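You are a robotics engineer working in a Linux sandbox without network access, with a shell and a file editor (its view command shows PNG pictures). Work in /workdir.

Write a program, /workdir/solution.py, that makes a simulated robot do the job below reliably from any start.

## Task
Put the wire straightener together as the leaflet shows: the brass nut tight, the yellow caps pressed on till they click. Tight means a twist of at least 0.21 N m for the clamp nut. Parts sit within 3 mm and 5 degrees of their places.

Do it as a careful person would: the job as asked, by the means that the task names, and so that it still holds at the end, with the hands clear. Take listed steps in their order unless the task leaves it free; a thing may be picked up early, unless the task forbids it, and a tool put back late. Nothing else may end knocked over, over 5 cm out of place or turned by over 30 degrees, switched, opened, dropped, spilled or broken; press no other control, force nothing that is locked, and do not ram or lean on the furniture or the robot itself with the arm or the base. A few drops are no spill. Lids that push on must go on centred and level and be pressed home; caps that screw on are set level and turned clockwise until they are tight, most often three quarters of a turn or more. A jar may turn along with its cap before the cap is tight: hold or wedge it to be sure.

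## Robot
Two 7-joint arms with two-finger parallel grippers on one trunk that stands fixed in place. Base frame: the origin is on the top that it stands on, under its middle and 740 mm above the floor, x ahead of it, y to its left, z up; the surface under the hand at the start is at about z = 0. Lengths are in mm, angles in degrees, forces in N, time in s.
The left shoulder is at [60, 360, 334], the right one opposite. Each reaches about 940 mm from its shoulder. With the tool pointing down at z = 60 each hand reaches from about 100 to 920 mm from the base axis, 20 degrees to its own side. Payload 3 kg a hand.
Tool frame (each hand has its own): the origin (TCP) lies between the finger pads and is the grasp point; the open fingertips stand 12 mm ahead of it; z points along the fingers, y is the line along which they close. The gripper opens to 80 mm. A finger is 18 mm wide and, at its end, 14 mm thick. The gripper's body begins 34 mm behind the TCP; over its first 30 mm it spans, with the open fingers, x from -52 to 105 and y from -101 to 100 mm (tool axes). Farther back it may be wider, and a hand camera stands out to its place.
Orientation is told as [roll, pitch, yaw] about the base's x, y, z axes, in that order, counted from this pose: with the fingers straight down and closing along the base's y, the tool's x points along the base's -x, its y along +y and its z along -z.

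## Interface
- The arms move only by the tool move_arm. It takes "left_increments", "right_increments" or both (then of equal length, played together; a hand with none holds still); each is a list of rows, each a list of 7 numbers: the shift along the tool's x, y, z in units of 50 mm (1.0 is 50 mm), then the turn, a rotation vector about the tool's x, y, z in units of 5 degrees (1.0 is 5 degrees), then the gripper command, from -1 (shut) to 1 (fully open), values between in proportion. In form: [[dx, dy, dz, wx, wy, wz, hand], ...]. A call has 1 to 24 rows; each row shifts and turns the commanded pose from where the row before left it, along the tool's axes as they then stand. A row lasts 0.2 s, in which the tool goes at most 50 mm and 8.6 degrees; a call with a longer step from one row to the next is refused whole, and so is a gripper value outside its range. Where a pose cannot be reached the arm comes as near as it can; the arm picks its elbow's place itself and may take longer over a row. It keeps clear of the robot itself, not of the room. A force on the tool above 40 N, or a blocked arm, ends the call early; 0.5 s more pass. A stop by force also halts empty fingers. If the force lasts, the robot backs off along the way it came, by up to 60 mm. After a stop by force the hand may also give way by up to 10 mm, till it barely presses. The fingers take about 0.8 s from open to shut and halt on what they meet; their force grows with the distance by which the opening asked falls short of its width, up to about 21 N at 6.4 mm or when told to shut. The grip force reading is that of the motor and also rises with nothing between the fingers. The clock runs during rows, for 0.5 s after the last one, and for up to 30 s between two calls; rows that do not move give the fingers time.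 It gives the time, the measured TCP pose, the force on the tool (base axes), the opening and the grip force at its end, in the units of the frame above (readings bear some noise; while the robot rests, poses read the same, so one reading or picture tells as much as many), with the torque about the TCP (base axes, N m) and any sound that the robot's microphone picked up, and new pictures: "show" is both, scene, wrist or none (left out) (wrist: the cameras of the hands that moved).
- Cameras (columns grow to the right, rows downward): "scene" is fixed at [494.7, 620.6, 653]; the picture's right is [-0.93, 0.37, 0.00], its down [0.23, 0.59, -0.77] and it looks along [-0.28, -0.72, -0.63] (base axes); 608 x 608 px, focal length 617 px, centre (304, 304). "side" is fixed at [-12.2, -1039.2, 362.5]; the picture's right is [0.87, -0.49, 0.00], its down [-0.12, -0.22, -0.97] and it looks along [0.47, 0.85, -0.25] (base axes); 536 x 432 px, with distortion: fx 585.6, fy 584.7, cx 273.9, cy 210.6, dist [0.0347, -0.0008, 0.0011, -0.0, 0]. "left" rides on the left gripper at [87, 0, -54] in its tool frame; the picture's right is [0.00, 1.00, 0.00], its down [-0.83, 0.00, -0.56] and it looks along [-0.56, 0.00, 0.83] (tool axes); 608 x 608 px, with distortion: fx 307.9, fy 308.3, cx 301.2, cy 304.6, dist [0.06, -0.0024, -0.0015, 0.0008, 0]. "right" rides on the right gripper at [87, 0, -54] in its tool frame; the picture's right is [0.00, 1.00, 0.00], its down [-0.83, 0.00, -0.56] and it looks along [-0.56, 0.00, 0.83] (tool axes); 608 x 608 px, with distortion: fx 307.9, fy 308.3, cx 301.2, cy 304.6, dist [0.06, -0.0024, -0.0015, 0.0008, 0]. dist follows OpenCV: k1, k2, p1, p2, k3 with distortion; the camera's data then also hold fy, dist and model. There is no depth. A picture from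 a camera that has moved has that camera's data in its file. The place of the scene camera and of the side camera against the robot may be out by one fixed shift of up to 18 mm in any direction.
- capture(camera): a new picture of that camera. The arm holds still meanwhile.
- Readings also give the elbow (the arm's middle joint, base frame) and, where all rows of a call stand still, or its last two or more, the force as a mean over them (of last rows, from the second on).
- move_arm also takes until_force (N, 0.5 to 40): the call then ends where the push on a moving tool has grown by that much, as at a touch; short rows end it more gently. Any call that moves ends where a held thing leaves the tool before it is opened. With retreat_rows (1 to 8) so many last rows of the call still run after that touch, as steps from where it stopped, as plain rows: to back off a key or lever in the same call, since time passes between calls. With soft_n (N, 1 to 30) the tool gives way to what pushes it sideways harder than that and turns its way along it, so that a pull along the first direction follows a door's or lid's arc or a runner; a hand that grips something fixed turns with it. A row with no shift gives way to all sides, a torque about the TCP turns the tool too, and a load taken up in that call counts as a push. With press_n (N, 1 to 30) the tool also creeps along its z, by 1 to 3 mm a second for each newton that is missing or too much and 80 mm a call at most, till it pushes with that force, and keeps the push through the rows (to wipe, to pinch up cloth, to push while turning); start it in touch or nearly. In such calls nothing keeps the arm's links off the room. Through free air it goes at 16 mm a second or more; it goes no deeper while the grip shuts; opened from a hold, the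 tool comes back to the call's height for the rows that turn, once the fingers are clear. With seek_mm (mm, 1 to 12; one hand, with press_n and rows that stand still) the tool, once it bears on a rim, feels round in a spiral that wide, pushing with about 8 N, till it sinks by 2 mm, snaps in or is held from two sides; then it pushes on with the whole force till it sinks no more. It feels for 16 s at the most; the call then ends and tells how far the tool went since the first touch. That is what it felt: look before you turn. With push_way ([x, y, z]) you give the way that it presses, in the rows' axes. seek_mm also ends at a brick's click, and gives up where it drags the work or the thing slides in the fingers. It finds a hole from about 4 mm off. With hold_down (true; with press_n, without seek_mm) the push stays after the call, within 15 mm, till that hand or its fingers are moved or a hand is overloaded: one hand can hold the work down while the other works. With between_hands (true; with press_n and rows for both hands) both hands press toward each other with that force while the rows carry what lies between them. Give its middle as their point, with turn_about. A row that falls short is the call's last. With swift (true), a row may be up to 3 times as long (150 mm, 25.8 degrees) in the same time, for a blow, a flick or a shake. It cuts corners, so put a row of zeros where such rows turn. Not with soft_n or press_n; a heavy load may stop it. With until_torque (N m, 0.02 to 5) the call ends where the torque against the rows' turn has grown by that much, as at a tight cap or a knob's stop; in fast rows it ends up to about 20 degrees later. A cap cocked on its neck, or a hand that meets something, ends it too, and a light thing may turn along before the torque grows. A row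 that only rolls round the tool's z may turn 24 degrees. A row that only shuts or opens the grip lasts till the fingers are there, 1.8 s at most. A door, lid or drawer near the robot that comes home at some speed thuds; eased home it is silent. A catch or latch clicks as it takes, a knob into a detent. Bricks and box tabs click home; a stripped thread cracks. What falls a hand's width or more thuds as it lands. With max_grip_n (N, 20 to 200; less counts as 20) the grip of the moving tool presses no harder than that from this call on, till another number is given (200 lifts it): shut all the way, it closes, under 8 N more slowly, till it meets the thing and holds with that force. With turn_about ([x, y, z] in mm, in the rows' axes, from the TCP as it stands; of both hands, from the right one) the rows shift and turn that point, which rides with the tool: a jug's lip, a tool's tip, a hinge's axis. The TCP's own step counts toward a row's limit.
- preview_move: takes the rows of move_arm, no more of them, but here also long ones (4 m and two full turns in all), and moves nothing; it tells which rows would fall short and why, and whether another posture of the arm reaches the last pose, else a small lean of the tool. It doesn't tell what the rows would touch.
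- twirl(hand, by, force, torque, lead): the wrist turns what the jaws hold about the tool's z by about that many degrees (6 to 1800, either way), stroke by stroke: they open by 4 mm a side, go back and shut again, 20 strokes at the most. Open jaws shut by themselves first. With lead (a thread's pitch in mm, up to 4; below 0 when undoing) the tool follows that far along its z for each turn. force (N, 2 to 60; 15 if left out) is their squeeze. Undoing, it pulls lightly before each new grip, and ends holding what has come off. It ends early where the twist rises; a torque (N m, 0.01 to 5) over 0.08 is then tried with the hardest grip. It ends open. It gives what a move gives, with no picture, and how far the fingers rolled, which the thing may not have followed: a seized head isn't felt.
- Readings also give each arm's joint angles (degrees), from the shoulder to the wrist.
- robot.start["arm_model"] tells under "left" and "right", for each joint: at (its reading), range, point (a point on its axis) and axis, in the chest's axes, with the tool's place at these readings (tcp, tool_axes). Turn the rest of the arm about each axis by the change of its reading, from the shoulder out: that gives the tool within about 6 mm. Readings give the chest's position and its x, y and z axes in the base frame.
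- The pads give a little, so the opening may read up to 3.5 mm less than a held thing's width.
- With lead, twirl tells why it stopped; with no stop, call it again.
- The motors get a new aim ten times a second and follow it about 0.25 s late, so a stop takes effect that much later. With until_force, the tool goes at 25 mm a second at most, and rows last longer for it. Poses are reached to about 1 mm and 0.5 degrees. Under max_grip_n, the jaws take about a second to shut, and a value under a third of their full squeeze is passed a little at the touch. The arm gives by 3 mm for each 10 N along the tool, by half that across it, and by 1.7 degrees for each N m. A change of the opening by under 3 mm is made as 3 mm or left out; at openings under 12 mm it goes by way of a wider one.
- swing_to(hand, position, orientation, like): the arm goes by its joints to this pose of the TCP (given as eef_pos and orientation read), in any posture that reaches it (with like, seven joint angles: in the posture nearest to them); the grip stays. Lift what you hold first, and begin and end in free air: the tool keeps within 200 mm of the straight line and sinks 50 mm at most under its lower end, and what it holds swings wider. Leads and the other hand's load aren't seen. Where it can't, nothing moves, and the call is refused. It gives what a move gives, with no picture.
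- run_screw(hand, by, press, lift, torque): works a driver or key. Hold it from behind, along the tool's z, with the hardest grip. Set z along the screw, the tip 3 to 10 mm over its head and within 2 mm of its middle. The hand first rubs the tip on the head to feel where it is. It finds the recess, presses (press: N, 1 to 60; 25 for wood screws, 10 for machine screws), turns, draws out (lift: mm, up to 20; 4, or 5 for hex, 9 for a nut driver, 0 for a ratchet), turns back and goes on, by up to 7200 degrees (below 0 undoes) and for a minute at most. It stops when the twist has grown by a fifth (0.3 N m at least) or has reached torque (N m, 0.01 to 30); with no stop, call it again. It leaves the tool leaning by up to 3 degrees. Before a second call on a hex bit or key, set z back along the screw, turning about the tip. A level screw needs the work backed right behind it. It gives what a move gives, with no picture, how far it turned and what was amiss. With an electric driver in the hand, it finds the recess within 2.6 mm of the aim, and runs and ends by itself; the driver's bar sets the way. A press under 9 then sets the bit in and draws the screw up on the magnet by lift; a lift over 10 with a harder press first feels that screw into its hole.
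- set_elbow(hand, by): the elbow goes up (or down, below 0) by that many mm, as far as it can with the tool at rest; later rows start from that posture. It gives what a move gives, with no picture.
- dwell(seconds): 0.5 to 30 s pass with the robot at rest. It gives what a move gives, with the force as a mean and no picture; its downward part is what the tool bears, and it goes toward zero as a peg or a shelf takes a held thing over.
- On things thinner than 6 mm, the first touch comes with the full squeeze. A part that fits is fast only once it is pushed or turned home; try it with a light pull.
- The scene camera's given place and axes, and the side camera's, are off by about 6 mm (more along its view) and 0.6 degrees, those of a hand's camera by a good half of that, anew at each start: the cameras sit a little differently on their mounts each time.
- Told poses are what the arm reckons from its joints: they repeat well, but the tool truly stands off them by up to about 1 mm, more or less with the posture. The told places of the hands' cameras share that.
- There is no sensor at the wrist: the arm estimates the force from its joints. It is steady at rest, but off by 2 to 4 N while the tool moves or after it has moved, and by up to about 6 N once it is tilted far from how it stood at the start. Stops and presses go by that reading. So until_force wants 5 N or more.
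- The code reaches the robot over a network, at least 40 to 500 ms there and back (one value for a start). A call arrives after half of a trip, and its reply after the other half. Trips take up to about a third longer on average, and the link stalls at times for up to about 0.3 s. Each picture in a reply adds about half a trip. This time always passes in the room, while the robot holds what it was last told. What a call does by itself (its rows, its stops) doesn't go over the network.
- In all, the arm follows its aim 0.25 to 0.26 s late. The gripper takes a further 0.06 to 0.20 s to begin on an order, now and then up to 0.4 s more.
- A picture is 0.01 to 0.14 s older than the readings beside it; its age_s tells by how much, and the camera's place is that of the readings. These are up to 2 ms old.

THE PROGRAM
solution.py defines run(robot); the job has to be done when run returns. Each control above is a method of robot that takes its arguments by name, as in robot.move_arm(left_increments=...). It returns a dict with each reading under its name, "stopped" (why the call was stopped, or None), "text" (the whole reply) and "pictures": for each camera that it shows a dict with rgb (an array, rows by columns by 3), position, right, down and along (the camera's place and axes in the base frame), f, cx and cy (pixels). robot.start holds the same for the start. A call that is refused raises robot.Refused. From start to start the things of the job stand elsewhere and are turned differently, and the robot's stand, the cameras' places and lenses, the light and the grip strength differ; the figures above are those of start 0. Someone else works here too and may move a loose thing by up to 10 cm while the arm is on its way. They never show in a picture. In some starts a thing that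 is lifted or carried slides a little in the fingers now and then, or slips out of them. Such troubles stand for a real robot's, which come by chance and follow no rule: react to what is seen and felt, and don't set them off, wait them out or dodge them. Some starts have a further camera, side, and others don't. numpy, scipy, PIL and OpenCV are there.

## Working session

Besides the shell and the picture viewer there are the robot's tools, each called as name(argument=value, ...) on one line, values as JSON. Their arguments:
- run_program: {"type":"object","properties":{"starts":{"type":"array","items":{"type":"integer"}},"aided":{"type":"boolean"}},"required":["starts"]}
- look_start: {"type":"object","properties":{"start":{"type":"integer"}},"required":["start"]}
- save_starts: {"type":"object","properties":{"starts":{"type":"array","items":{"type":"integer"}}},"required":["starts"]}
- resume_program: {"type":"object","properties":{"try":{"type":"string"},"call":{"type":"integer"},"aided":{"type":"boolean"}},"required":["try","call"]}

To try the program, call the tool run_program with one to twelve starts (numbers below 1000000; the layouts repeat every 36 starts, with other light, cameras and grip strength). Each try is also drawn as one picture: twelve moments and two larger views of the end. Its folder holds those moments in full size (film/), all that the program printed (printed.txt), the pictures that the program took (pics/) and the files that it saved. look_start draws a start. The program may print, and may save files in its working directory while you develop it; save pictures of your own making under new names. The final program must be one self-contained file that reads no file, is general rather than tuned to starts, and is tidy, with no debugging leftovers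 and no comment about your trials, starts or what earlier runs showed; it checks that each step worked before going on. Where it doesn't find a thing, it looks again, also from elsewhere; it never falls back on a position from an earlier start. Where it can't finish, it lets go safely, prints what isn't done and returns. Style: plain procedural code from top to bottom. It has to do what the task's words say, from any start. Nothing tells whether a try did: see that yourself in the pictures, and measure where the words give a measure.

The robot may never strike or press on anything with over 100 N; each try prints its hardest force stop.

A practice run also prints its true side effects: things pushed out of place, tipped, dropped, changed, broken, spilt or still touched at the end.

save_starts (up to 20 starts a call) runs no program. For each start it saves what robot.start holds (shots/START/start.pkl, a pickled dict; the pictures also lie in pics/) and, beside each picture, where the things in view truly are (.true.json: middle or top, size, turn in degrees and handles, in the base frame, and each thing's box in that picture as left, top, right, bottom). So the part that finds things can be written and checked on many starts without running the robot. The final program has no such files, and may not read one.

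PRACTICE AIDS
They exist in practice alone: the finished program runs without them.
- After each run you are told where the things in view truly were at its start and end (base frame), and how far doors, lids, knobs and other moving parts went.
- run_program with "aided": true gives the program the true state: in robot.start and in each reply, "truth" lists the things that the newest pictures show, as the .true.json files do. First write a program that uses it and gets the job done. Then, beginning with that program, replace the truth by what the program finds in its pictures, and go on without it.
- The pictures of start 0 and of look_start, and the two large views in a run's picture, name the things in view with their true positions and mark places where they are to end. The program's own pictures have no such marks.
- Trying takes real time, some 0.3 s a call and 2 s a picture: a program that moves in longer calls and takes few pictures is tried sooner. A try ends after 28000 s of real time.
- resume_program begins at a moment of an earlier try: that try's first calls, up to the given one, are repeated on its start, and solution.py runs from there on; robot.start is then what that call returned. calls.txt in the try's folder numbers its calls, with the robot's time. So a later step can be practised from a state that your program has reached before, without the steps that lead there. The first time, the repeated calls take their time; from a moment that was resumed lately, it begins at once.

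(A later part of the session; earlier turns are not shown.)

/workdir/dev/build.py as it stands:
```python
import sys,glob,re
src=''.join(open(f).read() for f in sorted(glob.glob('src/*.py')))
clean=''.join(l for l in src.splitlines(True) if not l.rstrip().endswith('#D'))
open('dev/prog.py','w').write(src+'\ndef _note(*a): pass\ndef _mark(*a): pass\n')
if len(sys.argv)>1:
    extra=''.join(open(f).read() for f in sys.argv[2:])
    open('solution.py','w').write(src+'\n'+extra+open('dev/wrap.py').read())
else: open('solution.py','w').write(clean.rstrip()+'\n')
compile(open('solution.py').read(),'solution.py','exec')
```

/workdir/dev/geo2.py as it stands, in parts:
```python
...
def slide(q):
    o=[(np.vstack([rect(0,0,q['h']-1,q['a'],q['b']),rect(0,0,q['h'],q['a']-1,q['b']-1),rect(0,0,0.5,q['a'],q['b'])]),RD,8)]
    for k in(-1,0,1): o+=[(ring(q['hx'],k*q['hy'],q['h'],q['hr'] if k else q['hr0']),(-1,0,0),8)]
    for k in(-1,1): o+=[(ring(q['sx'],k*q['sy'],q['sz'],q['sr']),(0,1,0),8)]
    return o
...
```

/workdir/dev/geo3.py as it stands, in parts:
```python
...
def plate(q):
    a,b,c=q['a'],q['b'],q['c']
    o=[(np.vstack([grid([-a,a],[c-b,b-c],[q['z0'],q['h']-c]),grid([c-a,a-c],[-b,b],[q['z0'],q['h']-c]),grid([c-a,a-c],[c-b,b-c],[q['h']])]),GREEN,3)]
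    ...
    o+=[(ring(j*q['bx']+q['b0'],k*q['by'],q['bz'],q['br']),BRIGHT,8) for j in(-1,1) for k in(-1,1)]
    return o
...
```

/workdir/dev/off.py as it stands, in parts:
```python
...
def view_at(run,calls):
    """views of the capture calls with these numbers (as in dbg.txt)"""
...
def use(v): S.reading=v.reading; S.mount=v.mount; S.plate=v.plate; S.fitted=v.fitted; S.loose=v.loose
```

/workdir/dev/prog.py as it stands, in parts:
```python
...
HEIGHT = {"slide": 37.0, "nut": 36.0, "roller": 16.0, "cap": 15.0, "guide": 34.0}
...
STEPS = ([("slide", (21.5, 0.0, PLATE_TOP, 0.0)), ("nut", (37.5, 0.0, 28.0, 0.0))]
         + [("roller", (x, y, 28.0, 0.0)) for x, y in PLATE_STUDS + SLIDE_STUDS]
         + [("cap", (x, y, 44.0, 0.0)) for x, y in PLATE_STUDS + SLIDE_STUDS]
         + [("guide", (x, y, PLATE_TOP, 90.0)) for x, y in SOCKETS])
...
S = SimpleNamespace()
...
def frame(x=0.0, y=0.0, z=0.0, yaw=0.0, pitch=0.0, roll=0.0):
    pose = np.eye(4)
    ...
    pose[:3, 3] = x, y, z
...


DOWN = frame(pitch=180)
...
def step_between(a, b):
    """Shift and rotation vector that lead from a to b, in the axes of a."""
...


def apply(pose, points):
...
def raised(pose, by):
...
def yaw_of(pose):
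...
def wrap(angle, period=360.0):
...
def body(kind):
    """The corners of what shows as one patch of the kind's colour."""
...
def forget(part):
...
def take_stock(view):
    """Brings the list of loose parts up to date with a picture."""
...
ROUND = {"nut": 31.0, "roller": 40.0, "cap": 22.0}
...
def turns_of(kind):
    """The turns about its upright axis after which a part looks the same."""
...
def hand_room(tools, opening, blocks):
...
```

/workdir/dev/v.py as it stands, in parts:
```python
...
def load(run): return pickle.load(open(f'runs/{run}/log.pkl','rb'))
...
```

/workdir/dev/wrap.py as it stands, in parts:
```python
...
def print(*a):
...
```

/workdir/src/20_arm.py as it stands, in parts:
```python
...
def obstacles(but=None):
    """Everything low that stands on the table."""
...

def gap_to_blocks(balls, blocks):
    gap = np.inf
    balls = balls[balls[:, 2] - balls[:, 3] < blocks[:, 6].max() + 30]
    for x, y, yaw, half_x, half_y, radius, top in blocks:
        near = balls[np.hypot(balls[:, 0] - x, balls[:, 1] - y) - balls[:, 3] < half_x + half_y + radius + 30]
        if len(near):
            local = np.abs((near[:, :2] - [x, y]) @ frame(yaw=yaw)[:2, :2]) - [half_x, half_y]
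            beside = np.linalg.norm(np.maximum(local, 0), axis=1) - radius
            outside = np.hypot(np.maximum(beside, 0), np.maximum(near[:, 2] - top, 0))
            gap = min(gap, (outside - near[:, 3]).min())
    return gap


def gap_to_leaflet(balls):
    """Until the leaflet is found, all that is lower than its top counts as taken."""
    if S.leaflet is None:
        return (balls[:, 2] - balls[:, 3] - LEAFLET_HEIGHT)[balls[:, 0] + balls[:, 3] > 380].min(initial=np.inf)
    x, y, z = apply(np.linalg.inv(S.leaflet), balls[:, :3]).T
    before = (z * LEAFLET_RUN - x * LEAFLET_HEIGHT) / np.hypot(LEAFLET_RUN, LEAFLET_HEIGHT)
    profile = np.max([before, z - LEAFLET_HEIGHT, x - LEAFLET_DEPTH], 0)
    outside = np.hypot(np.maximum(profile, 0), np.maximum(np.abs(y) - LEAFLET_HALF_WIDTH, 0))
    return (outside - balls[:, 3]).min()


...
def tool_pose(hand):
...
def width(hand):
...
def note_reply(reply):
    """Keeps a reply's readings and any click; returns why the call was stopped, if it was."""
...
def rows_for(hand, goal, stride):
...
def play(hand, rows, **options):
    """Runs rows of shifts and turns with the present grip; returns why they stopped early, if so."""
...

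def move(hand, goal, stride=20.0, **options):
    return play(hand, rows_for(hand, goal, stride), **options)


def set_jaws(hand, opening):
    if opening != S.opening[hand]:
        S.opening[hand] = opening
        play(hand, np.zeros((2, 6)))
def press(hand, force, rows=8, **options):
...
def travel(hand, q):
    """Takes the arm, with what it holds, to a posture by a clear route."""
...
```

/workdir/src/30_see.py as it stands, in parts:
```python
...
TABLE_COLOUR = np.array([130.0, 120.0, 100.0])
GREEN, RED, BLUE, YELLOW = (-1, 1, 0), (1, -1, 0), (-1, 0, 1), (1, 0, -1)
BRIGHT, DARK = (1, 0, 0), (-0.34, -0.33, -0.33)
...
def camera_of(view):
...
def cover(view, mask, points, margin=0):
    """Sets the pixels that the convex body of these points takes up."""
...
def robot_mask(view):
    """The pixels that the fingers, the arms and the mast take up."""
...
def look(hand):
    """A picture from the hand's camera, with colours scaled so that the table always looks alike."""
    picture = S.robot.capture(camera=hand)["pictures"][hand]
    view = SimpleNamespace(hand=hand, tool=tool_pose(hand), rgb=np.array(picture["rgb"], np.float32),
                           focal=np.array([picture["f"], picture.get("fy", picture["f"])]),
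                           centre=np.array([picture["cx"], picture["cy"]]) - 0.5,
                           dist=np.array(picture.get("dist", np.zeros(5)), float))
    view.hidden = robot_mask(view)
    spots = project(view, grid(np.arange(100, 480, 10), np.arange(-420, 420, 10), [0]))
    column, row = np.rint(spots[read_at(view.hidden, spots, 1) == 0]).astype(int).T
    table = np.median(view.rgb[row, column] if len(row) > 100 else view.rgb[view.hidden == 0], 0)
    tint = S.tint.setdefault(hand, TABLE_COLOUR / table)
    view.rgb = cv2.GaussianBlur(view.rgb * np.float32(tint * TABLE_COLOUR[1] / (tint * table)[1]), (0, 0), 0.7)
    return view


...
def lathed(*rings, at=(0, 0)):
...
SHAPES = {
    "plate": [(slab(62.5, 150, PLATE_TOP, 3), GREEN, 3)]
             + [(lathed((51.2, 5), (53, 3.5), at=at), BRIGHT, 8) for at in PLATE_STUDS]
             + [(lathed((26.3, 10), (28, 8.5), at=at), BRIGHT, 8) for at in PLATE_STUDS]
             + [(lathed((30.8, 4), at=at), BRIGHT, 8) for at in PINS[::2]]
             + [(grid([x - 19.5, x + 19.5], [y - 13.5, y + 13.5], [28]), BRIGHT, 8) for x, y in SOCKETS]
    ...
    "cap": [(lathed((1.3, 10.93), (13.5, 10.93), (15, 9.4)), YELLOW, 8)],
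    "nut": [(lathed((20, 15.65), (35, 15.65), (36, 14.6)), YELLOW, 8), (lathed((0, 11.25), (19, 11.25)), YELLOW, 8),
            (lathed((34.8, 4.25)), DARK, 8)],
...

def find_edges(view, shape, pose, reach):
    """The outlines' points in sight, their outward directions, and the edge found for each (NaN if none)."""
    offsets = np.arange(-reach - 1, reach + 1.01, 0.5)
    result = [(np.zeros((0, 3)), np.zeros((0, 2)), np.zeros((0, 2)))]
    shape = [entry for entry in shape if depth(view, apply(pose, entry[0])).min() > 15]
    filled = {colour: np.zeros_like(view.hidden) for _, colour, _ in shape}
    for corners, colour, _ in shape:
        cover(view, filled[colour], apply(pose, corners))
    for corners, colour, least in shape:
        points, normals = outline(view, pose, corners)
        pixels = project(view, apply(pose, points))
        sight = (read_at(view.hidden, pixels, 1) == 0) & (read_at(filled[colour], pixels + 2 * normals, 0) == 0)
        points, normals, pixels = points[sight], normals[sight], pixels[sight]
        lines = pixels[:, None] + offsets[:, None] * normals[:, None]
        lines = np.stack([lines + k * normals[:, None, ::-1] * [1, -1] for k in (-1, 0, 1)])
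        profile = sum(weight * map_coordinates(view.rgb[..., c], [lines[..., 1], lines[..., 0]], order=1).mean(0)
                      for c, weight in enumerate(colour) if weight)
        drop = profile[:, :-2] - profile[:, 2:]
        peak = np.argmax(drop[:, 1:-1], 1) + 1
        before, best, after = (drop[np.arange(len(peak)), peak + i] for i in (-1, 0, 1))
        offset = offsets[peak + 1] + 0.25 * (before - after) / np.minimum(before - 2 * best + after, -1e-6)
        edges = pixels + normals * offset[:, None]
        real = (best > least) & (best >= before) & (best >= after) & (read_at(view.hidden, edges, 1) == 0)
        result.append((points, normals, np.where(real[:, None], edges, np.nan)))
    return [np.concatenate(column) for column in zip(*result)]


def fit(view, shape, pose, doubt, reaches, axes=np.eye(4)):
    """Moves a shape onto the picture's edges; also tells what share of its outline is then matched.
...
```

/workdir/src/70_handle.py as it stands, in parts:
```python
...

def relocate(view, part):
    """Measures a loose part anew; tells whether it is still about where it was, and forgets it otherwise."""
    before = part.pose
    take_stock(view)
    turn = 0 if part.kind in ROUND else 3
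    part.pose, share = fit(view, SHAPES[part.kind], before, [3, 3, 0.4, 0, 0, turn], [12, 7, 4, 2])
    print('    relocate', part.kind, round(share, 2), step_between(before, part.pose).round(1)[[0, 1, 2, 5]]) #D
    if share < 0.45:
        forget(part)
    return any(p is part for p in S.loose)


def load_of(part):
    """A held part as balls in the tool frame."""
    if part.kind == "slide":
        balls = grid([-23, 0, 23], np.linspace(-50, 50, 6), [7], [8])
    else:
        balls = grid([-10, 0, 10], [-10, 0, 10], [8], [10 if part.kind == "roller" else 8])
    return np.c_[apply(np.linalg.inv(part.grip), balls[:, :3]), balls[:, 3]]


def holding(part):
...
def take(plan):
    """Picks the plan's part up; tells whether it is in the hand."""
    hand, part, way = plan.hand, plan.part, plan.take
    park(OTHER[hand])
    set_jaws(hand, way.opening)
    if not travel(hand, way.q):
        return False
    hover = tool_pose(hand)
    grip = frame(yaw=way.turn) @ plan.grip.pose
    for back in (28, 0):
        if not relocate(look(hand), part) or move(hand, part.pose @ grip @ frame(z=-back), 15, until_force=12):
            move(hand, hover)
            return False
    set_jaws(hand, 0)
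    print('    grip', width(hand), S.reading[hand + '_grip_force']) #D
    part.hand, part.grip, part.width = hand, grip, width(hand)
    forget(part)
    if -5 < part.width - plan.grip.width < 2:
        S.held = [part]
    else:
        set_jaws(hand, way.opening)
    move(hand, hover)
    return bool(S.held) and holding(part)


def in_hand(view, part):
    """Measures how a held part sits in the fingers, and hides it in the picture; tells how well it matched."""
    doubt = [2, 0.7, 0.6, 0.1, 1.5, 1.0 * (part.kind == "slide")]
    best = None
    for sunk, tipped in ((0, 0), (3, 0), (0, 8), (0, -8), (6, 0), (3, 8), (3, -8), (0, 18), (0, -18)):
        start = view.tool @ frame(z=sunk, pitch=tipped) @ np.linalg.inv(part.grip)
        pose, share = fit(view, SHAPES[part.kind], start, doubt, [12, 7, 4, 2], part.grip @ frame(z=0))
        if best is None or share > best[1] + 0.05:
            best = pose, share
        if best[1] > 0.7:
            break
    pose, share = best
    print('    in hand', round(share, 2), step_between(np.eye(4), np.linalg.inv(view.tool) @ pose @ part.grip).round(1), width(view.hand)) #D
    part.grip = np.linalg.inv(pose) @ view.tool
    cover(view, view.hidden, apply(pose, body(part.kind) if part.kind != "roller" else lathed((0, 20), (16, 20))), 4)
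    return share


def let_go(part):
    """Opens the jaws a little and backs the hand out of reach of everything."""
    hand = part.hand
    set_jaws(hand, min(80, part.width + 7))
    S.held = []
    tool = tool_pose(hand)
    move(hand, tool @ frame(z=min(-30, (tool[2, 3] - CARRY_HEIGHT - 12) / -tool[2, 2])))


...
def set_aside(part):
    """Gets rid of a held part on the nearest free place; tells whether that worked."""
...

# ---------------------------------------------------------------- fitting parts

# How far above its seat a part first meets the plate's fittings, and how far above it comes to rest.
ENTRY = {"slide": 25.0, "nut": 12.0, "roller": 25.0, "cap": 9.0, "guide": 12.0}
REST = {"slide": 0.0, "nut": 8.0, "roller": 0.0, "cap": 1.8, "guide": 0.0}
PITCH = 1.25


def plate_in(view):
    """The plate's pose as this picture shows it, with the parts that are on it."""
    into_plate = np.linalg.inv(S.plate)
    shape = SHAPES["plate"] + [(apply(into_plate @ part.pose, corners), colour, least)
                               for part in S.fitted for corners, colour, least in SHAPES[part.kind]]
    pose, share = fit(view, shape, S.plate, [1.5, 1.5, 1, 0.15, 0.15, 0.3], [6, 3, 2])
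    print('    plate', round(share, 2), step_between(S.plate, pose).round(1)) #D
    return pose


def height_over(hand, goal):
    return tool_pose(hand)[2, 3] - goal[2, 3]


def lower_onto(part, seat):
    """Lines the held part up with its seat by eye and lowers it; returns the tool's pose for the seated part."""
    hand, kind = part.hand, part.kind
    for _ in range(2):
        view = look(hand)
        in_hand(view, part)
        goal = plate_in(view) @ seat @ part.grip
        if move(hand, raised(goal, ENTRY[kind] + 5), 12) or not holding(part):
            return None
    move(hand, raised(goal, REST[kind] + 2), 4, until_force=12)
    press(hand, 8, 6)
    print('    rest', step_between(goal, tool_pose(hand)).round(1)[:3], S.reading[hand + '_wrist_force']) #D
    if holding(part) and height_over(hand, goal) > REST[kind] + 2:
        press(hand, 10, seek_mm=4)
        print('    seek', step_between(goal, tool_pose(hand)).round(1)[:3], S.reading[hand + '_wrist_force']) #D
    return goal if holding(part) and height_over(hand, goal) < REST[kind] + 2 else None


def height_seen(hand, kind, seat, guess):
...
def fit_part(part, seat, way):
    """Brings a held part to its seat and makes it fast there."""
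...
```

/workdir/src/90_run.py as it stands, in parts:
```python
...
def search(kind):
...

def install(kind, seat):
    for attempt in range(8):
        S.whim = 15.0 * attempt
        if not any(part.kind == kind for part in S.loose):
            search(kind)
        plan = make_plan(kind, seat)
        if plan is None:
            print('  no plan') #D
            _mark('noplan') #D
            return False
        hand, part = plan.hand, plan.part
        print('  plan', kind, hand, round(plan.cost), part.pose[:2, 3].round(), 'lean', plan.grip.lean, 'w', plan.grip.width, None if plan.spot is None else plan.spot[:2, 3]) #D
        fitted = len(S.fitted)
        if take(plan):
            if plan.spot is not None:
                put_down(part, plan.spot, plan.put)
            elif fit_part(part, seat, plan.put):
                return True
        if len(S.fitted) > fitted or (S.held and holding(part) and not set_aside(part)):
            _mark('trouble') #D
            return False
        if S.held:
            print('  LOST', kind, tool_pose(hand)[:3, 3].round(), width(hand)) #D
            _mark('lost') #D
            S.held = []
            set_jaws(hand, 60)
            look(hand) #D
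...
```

View /workdir/dev/a.png

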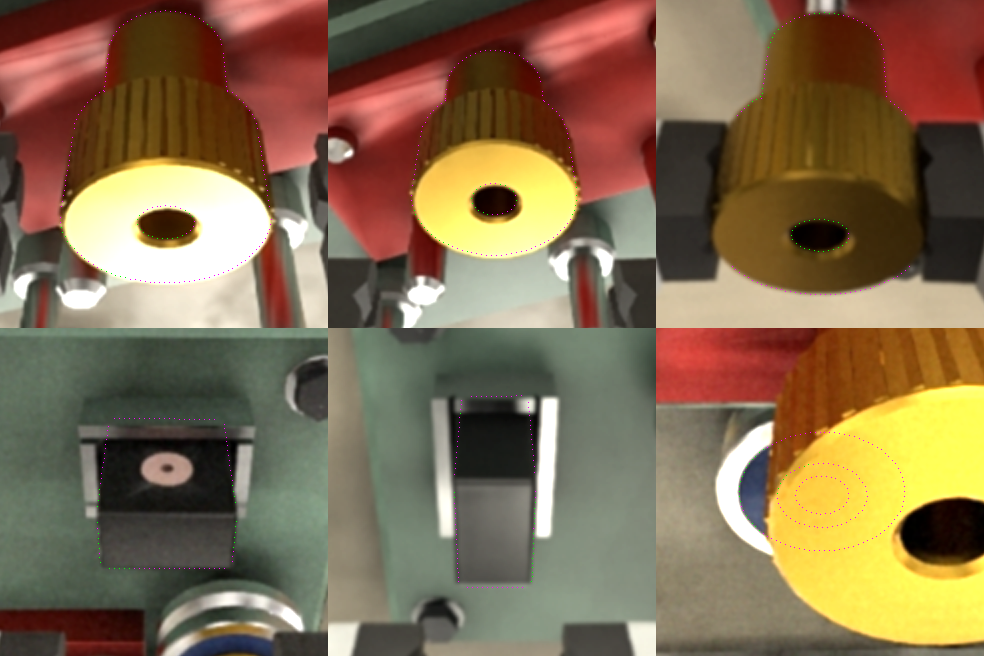

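```bash
cd /workdir && export OMP_NUM_THREADS=1 && python3 - <<'E'
import sys,glob; sys.path.insert(0,'dev')
from v import *
for s in range(12):
    out=[]
    for name,kw,r in load('024_start%d'%s)[1:]:
        if name=='twirl':
            h=kw['hand']; out.append('%d/%d t%.2f z%.1f %s'%(r['fingers rolled'],r['strokes'],r[h+'_torque'][2],r[h+'_eef_pos'][2],(r['stopped'] or '')[:46])); last=r
    print(s,h,last[h+'_joint angles'][6],' | '.join(out))
    if s in (5,): print([l for l in last['text'].splitlines() if not l.startswith(('right','chest','left_joint','left_e','left_ori','left_gri','clock'))])
E
cat /tmp/c0.txt /tmp/c1.txt
```

```text
0 right 9.5 1080/7 t-0.03 z64.0  | 900/6 t0.09 z58.7  | 327/5 t0.12 z60.9 the twist at the wrist rose to the torque aske
1 left -49.2 1110/7 t-0.14 z63.2  | 900/6 t0.13 z60.4  | 250/5 t-0.01 z61.0 the twist at the wrist rose to the torque aske
2 left -82.0 1110/7 t0.02 z64.8  | 890/6 t-0.05 z61.0  | 238/4 t-0.05 z61.0 the twist at the wrist rose to the torque aske
3 left -46.0 1110/7 t0.01 z66.0  | 900/6 t-0.05 z59.9  | 548/7 t0.05 z63.0 the twist at the wrist rose to the torque aske
4 right -18.2 1030/7 t0.07 z64.7  | 900/6 t-0.02 z59.4  | 354/6 t-0.01 z60.4 the twist at the wrist rose to the torque aske
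5 left -122.8 1110/7 t0.06 z65.7  | 900/6 t0.05 z60.7  | 457/7 t0.03 z63.8 
['left_wrist_force: [-1.0, 0.0, -0.7]', 'left_mean force: [-1.05, -0.07, -0.72]', 'left_torque: [0.0, -0.09, 0.03]', 'fingers rolled: 457.0', 'strokes: 7']
6 left -105.7 1110/7 t0.00 z65.3  | 900/6 t-0.06 z61.9  | 253/4 t-0.06 z61.1 the twist at the wrist rose to the torque aske
7 left -160.0 1110/7 t0.17 z64.6  | 900/6 t0.20 z60.2  | 140/3 t0.20 z58.5 the twist at the wrist rose to the torque aske
8 right 6.6 1070/7 t-0.03 z64.0  | 900/6 t0.15 z60.4  | 221/4 t-0.20 z59.4 the twist at the wrist rose to the torque aske
9 left -155.6 1110/7 t-0.16 z64.6  | 890/6 t-0.12 z60.8  | 153/3 t-0.16 z60.8 the twist at the wrist rose to the torque aske
10 right 62.5 1070/7 t0.11 z62.7  | 900/6 t-0.13 z61.4  | 286/4 t0.08 z59.8 the twist at the wrist rose to the torque aske
11 right -29.9 1050/7 t-0.04 z65.1  | 900/6 t0.06 z61.5  | 710/7 t-0.06 z62.1  | 194/5 t-0.06 z61.7 the twist at the wrist rose to the torque aske
125 l106^35        l92^35         r56^29         r37^29         r42^29         r61^29        
140 l86^35         l103^29        r61^14         r57^14         r33^14         r36^14        
155 l108f^14       l108f^14       r48^14         r53^0          r19^14         r41^14        
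170 l88f^14        l89f^14        r45^14         r39^0          r23^0          r33^14        
200 l93f^0         l93f^0         r44^0          r22^0          r12^0          r67^0         
240 l67f^0         l67f^0         r19^0          r11^0          r5^0           r66^0         
125 r210^35        --             l34^29         l33^29         l35f^29        l34^29        
140 r126^35        l52^35         l36^14         l35^14         l28^14         l28^14        
155 r107f^14       r107f^14       l36^0          l34^0          l16^14         l18^14        
170 r88f^14        r88f^14        l20^0          l18^0          l22^0          r108f^0       
200 r88f^0         r88f^0         l16^0          l7^0           l12^0          l19^0         
240 r59f^0         r59f^0         l5^0           l5^0           l5^0           l19^0         
```

```bash
cd /workdir && export OMP_NUM_THREADS=1 && python3 - <<'E'
s=open('src/20_arm.py').read()
s=s.replace('''def move(hand, goal, stride=20.0, **options):
    return play(hand, rows_for(hand, goal, stride), **options)
''','''def move(hand, goal, stride=20.0, **options):
    """Goes straight to a pose. A plain move that ends short, as one does after a push, is taken up again."""
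    stopped = play(hand, rows_for(hand, goal, stride), **options)
    if not stopped and not options and np.linalg.norm(step_between(tool_pose(hand), goal)[:3]) > 2:
        stopped = play(hand, rows_for(hand, goal, stride))
    return stopped
''')
a=s.index('def gap_to_blocks'); b=s.index('def gap_to_leaflet')
s=s[:a]+'''def beside(points, solid):
    """How far points lie outside a block's ground plan."""
    x, y, yaw, half_x, half_y, radius, _ = solid
    local = np.abs((points[..., :2] - [x, y]) @ frame(yaw=yaw)[:2, :2]) - [half_x, half_y]
    return np.linalg.norm(np.maximum(local, 0), axis=-1) - radius


def gap_to_blocks(balls, blocks):
    gap = np.inf
    balls = balls[balls[:, 2] - balls[:, 3] < blocks[:, 6].max() + 30]
    for solid in blocks:
        near = balls[np.linalg.norm(balls[:, :2] - solid[:2], axis=1) - balls[:, 3] < solid[3:6].sum() + 30]
        if len(near):
            outside = np.hypot(np.maximum(beside(near, solid), 0), np.maximum(near[:, 2] - solid[6], 0))
            gap = min(gap, (outside - near[:, 3]).min())
    return gap


'''+s[b:]
open('src/20_arm.py','w').write(s)

s=open('src/30_see.py').read()
s=s.replace('''GREEN, RED, BLUE, YELLOW = (-1, 1, 0), (1, -1, 0), (-1, 0, 1), (1, 0, -1)''','''GREEN, RED, BLUE, YELLOW, BRASS = (-1, 1, 0), (1, -1, 0), (-1, 0, 1), (1, 0, -1), (0, 1, -1)''')
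s=s.replace('''"nut": [(lathed((20, 15.65), (35, 15.65), (36, 14.6)), YELLOW, 8), (lathed((0, 11.25), (19, 11.25)), YELLOW, 8),''','''"nut": [(lathed((20, 15.65), (35, 15.65), (36, 14.6)), BRASS, 5), (lathed((0, 11.25), (19, 11.25)), BRASS, 5),''')
s=s.replace('''    view.hidden = robot_mask(view)
''','''    view.hidden, view.screens = robot_mask(view), []
''')
s=s.replace('''def find_edges(view, shape, pose, reach):''','''def screened(view, points):
    """Which of the points lie in or behind the blocks that are taken as screens in this picture."""
    toward = camera_of(view)[:3, 3] - points
    rays = points + np.arange(2, 90, 3)[:, None, None] * toward / np.linalg.norm(toward, axis=1, keepdims=True)
    behind = np.zeros(len(points), bool)
    for solid in view.screens:
        behind |= ((beside(rays, solid) <= 0) & (rays[..., 2] < solid[6])).any(0)
    return behind


def find_edges(view, shape, pose, reach):''')
s=s.replace('''        points, normals, pixels = points[sight], normals[sight], pixels[sight]
''','''        sight &= ~screened(view, apply(pose, points))
        points, normals, pixels = points[sight], normals[sight], pixels[sight]
''')
open('src/30_see.py','w').write(s)

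s=open('src/70_handle.py').read()
a=s.index('def relocate'); b=s.index('def load_of')
s=s[:a]+'''def relocate(view, part):
    """Measures a loose part anew; tells whether it is still about where it was, and forgets it otherwise."""
    before = part.pose
    take_stock(view)
    view.screens = obstacles(part)
    if len(find_edges(view, SHAPES[part.kind], before, 1)[0]) >= 15:
        turn = 0 if part.kind in ROUND else 3
        part.pose, share = fit(view, SHAPES[part.kind], before, [3, 3, 0.4, 0, 0, turn], [12, 7, 4, 2])
        print('    relocate', part.kind, round(share, 2), step_between(before, part.pose).round(1)[[0, 1, 2, 5]]) #D
        if share < 0.45:
            forget(part)
    return any(p is part for p in S.loose)


'''+s[b:]
s=s.replace('''        if not relocate(look(hand), part) or move(hand, part.pose @ grip @ frame(z=-back), 15, until_force=12):
            move(hand, hover)
            return False
''','''        found = relocate(look(hand), part)
        line = np.array([part.pose @ grip @ frame(z=-h) for h in (0, 14, 28)])
        if (not found or hand_room(line, way.opening, obstacles(part)) < -1
                or move(hand, line[0] @ frame(z=-back), 15, until_force=12)):
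            print('    broken off', found) #D
            move(hand, hover)
            return False
''')
a=s.index('def in_hand'); b=s.index('def let_go')
s=s[:a]+'''def in_hand(view, part):
    """Measures how a held part sits in the fingers. It counts as shifted or tipped only if sinking doesn't explain it."""
    loose = [2, 0.7, 1, 0.1, 1.5, 1.0 * (part.kind == "slide")]
    sliding = loose if part.kind == "slide" else [0, 0.7, 1.5, 0, 0, 0]
    trials = [(sunk, 0, sliding, 0) for sunk in (0, 3, 6, 9)]
    trials += [(sunk, tipped, loose, 0.2) for tipped in (0, 7, -7, 16, -16, 26, -26) for sunk in (0, 4)]
    best, pose = 0.35, view.tool @ np.linalg.inv(part.grip)
    for sunk, tipped, doubt, handicap in trials:
        start = view.tool @ frame(z=sunk, pitch=tipped) @ np.linalg.inv(part.grip)
        fitted, share = fit(view, SHAPES[part.kind], start, doubt, [8, 5, 3, 2], part.grip)
        if share - handicap > best + 0.05:
            best, pose = share - handicap, fitted
        if best > 0.7:
            break
    print('    in hand', round(best, 2), step_between(np.eye(4), np.linalg.inv(view.tool) @ pose @ part.grip).round(1), width(view.hand)) #D
    part.grip = np.linalg.inv(pose) @ view.tool


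'''+s[b:]
a=s.index('# ---------------------------------------------------------------- fitting parts')
s=s[:a]+'''# ---------------------------------------------------------------- fitting parts

# How far above its seat a part first meets the plate's fittings, and how far above it comes to rest.
ENTRY = {"slide": 25.0, "nut": 12.0, "roller": 25.0, "cap": 9.0, "guide": 12.0}
REST = {"slide": 0.0, "nut": 8.0, "roller": 0.0, "cap": 1.8, "guide": 0.0}
PITCH = 1.25


def plate_in(view):
    """The plate's pose as this picture shows it, with the parts that are on it."""
    into_plate = np.linalg.inv(S.plate)
    shape = SHAPES["plate"] + [(apply(into_plate @ part.pose, corners), colour, least)
                               for part in S.fitted for corners, colour, least in SHAPES[part.kind]]
    pose, share = fit(view, shape, S.plate, [1.5, 1.5, 1, 0.15, 0.15, 0.3], [6, 3, 2])
    print('    plate', round(share, 2), step_between(S.plate, pose).round(1)) #D
    return pose


def height_over(hand, goal):
    return tool_pose(hand)[2, 3] - goal[2, 3]


def lower_onto(part, seat):
    """Lines the held part up with its seat by eye and lowers it; returns the tool's pose for the seated part."""
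    hand, kind = part.hand, part.kind
    for first in (True, False):
        view = look(hand)
        if first:
            in_hand(view, part)
        whole = lathed((0, 20), (16, 20)) if kind == "roller" else body(kind)
        cover(view, view.hidden, apply(view.tool @ np.linalg.inv(part.grip), whole), 4)
        goal = plate_in(view) @ seat @ part.grip
        if move(hand, raised(goal, ENTRY[kind] + 5), 12, until_force=15) or not holding(part):
            return None
    move(hand, raised(goal, REST[kind] + 2), 4, until_force=12)
    press(hand, 8, 6)
    print('    rest', step_between(goal, tool_pose(hand)).round(1)[:3], S.reading[hand + '_wrist_force']) #D
    if holding(part) and height_over(hand, goal) > REST[kind] + 2:
        press(hand, 10, seek_mm=4)
        print('    seek', step_between(goal, tool_pose(hand)).round(1)[:3], S.reading[hand + '_wrist_force']) #D
    return goal if holding(part) and height_over(hand, goal) < REST[kind] + 2 else None


def height_seen(hand, kind, seat, guess):
    """How far above its seat a picture shows a part, if it clearly does, and the seat's pose in that picture."""
    view = look(hand)
    seat = plate_in(view) @ seat
    view.screens = obstacles()
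    pose, share = fit(view, SHAPES[kind], raised(seat, guess), [0.3, 0.3, 4, 0, 0, 0], [10, 6, 4, 2])
    print('    seen', kind, round(share, 2), step_between(seat, pose).round(1)[:3]) #D
    return (step_between(seat, pose)[2] if share > 0.4 else None), seat


def push_home(hand, kind, seat, force):
    """Presses on a part's top with the fingertips; tells how far above its seat it then stands."""
    top = frame(-17, 0, 12) if kind == "slide" else frame(z=HEIGHT[kind])
    touch = frame(*(seat @ top)[:3, 3], yaw_of(tool_pose(hand))) @ frame(z=12) @ DOWN
    move(hand, raised(touch, 25))
    set_jaws(hand, 16 if kind == "roller" else 0)
    move(hand, raised(touch, -6), 4, until_force=8)
    if height_over(hand, touch) > -4:
        press(hand, min(force, 30))
        if force > 30:
            play(hand, [[0, 0, 0.02, 0, 0, 0]] * 6)
    height = height_over(hand, touch)
    print('    pushed', kind, force, round(height, 1), S.reading[hand + '_wrist_force']) #D
    move(hand, raised(touch, 25))
    set_jaws(hand, 45)
    return height


def tighten(part, seat):
    """Runs the nut down its thread; tells whether the twist rose as asked with the nut on the slide."""
    hand, height, torque = part.hand, REST["nut"], 0.35
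    for _ in range(8):
        stopped = note_reply(S.robot.twirl(hand=hand, by=1800, force=15, torque=torque, lead=PITCH)) or ""
        S.opening[hand] = width(hand)
        print('    twirl', S.reading['fingers rolled'], S.reading['strokes']) #D
        if height < 0.6:
            torque = max(0.27, torque - 0.04)
        height = max(0, height - PITCH * abs(S.reading["fingers rolled"]) / 360)
        seen, place = height_seen(hand, "nut", seat, height)
        height = height if seen is None else seen
        if "torque asked" in stopped and height < 1.5:
            return True
        move(hand, frame(*raised(place, height + 31)[:3, 3], yaw_of(tool_pose(hand))) @ DOWN, 3)
        if "torque asked" in stopped:
            note_reply(S.robot.twirl(hand=hand, by=-360, force=15, lead=-PITCH))
    return False


def bring_to_seat(part, seat, way):
    """Sets a held part on its seat; tells whether it got there."""
    hand = part.hand
    if not travel(hand, way.q):
        return False
    hover = tool_pose(hand)
    turn = wrap(yaw_of(hover @ np.linalg.inv(part.grip)) - yaw_of(S.plate @ seat))
    turned = seat @ frame(yaw=min(turns_of(part.kind), key=lambda t: abs(wrap(t - turn))))
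    S.clicked = False
    for _ in range(3):
        if lower_onto(part, turned) is not None:
            return True
        move(hand, hover, 10)
        if not holding(part):
            break
    return False


def make_fast(part, seat):
    """Screws or presses a part home as its kind needs and lets go of it; tells whether it then sits right."""
    hand, kind = part.hand, part.kind
    tight = kind != "nut" or tighten(part, seat)
    if kind == "cap":
        press(hand, 30)
        print('    pressed', S.reading[hand + '_wrist_force']) #D
    let_go(part)
    height, place = height_seen(hand, kind, seat, 0)
    if kind == "cap":
        for force in (30, 40, 40):
            if not S.clicked:
                height = push_home(hand, kind, place, force)
        tight = S.clicked
    if height is None or abs(height) > 1.2:
        height = push_home(hand, kind, place, 15)
    part.pose = S.plate @ seat
    S.fitted.append(part)
    return tight and abs(height) < 2
'''
s=s.replace("return goal if holding(part) and height_over(hand, goal) < REST[kind] + 2 else None","return holding(part) and height_over(hand, goal) < REST[kind] + 2")
s=s.replace("""lowers it; returns the tool's pose for the seated part.""","""lowers it; tells whether it went on.""")
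s=s.replace('''until_force=15) or not holding(part):
            return None''','''until_force=15) or not holding(part):
            return False''')
s=s.replace("if lower_onto(part, turned) is not None:","if lower_onto(part, turned):")
open('src/70_handle.py','w').write(s)

s=open('src/90_run.py').read()
s=s.replace('''        fitted = len(S.fitted)
''','')
s=s.replace('''            elif fit_part(part, seat, plan.put):
                return True
        if len(S.fitted) > fitted or (S.held and holding(part) and not set_aside(part)):''','''            elif bring_to_seat(part, seat, plan.put):
                return make_fast(part, seat)
        if S.held and holding(part) and not set_aside(part):''')
s=s.replace('''def install(kind, seat):
''','''def install(kind, seat):
    S.shunned = []
''')
open('src/90_run.py','w').write(s)
E
python3 dev/build.py dbg; cat > /tmp/a.py <<'E'
import sys; sys.path.insert(0,'dev')
from off import *
import re
for s in (2,3,5,8,9,10,11):
    run='024_start%d'%s; calls=[]; k=-1; w=None
    for l in open(f'runs/{run}/dbg.txt'):
        m=re.search(r'^ *(\d+) .*seen (nut|guide)',l)
        if m: calls.append((int(m[1]),m[2]))
    out=[]
    for v,(c,kind) in zip(view_at(run,[c for c,k in calls]),calls):
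        use(v); seat=S.plate@frame(*STEPS[min(13,len(S.fitted))][1]); pl=prog.plate_in.__globals__; pl['print']=lambda *a:None
        seat=plate_in(v)@frame(*STEPS[min(13,len(S.fitted))][1]); v.screens=obstacles(); t=time.time()
        pose,share=fit(v,SHAPES[kind],seat,[.3,.3,4,0,0,0],[10,6,4,2]); out.append('%s %.2f %.1f'%(kind[0],share,step_between(seat,pose)[2]))
    print(s,' | '.join(out),round(time.time()-t,2))
E
python3 /tmp/a.py
```

```text
2 n 0.75 3.7 | n 0.76 0.7 | n 0.74 0.3 | n 0.70 0.7 | g 0.43 -0.5 0.04
3 n 0.66 3.9 | n 0.63 0.8 | n 0.63 0.0 | n 0.64 0.1 | g 0.39 0.1 0.04
5 n 0.55 3.9 | n 0.51 0.9 | n 0.60 0.5 | n 0.56 0.4 0.12
8 n 0.72 3.9 | n 0.65 0.8 | n 0.51 0.0 | n 0.66 0.3 | g 0.47 -1.0 0.04
9 n 0.54 3.7 | n 0.47 0.8 | n 0.61 0.2 | n 0.68 0.6 | g 0.75 -0.4 | g 0.73 -0.6 0.04
10 n 0.61 3.9 | n 0.55 0.7 | n 0.43 -0.3 | n 0.44 -0.1 | g 0.71 -0.6 | g 0.75 -0.5 0.04
11 n 0.66 4.0 | n 0.64 0.9 | n 0.66 0.2 | n 0.58 0.1 | n 0.68 0.1 | g 0.38 -0.4 | g 0.69 -0.7 0.05
```

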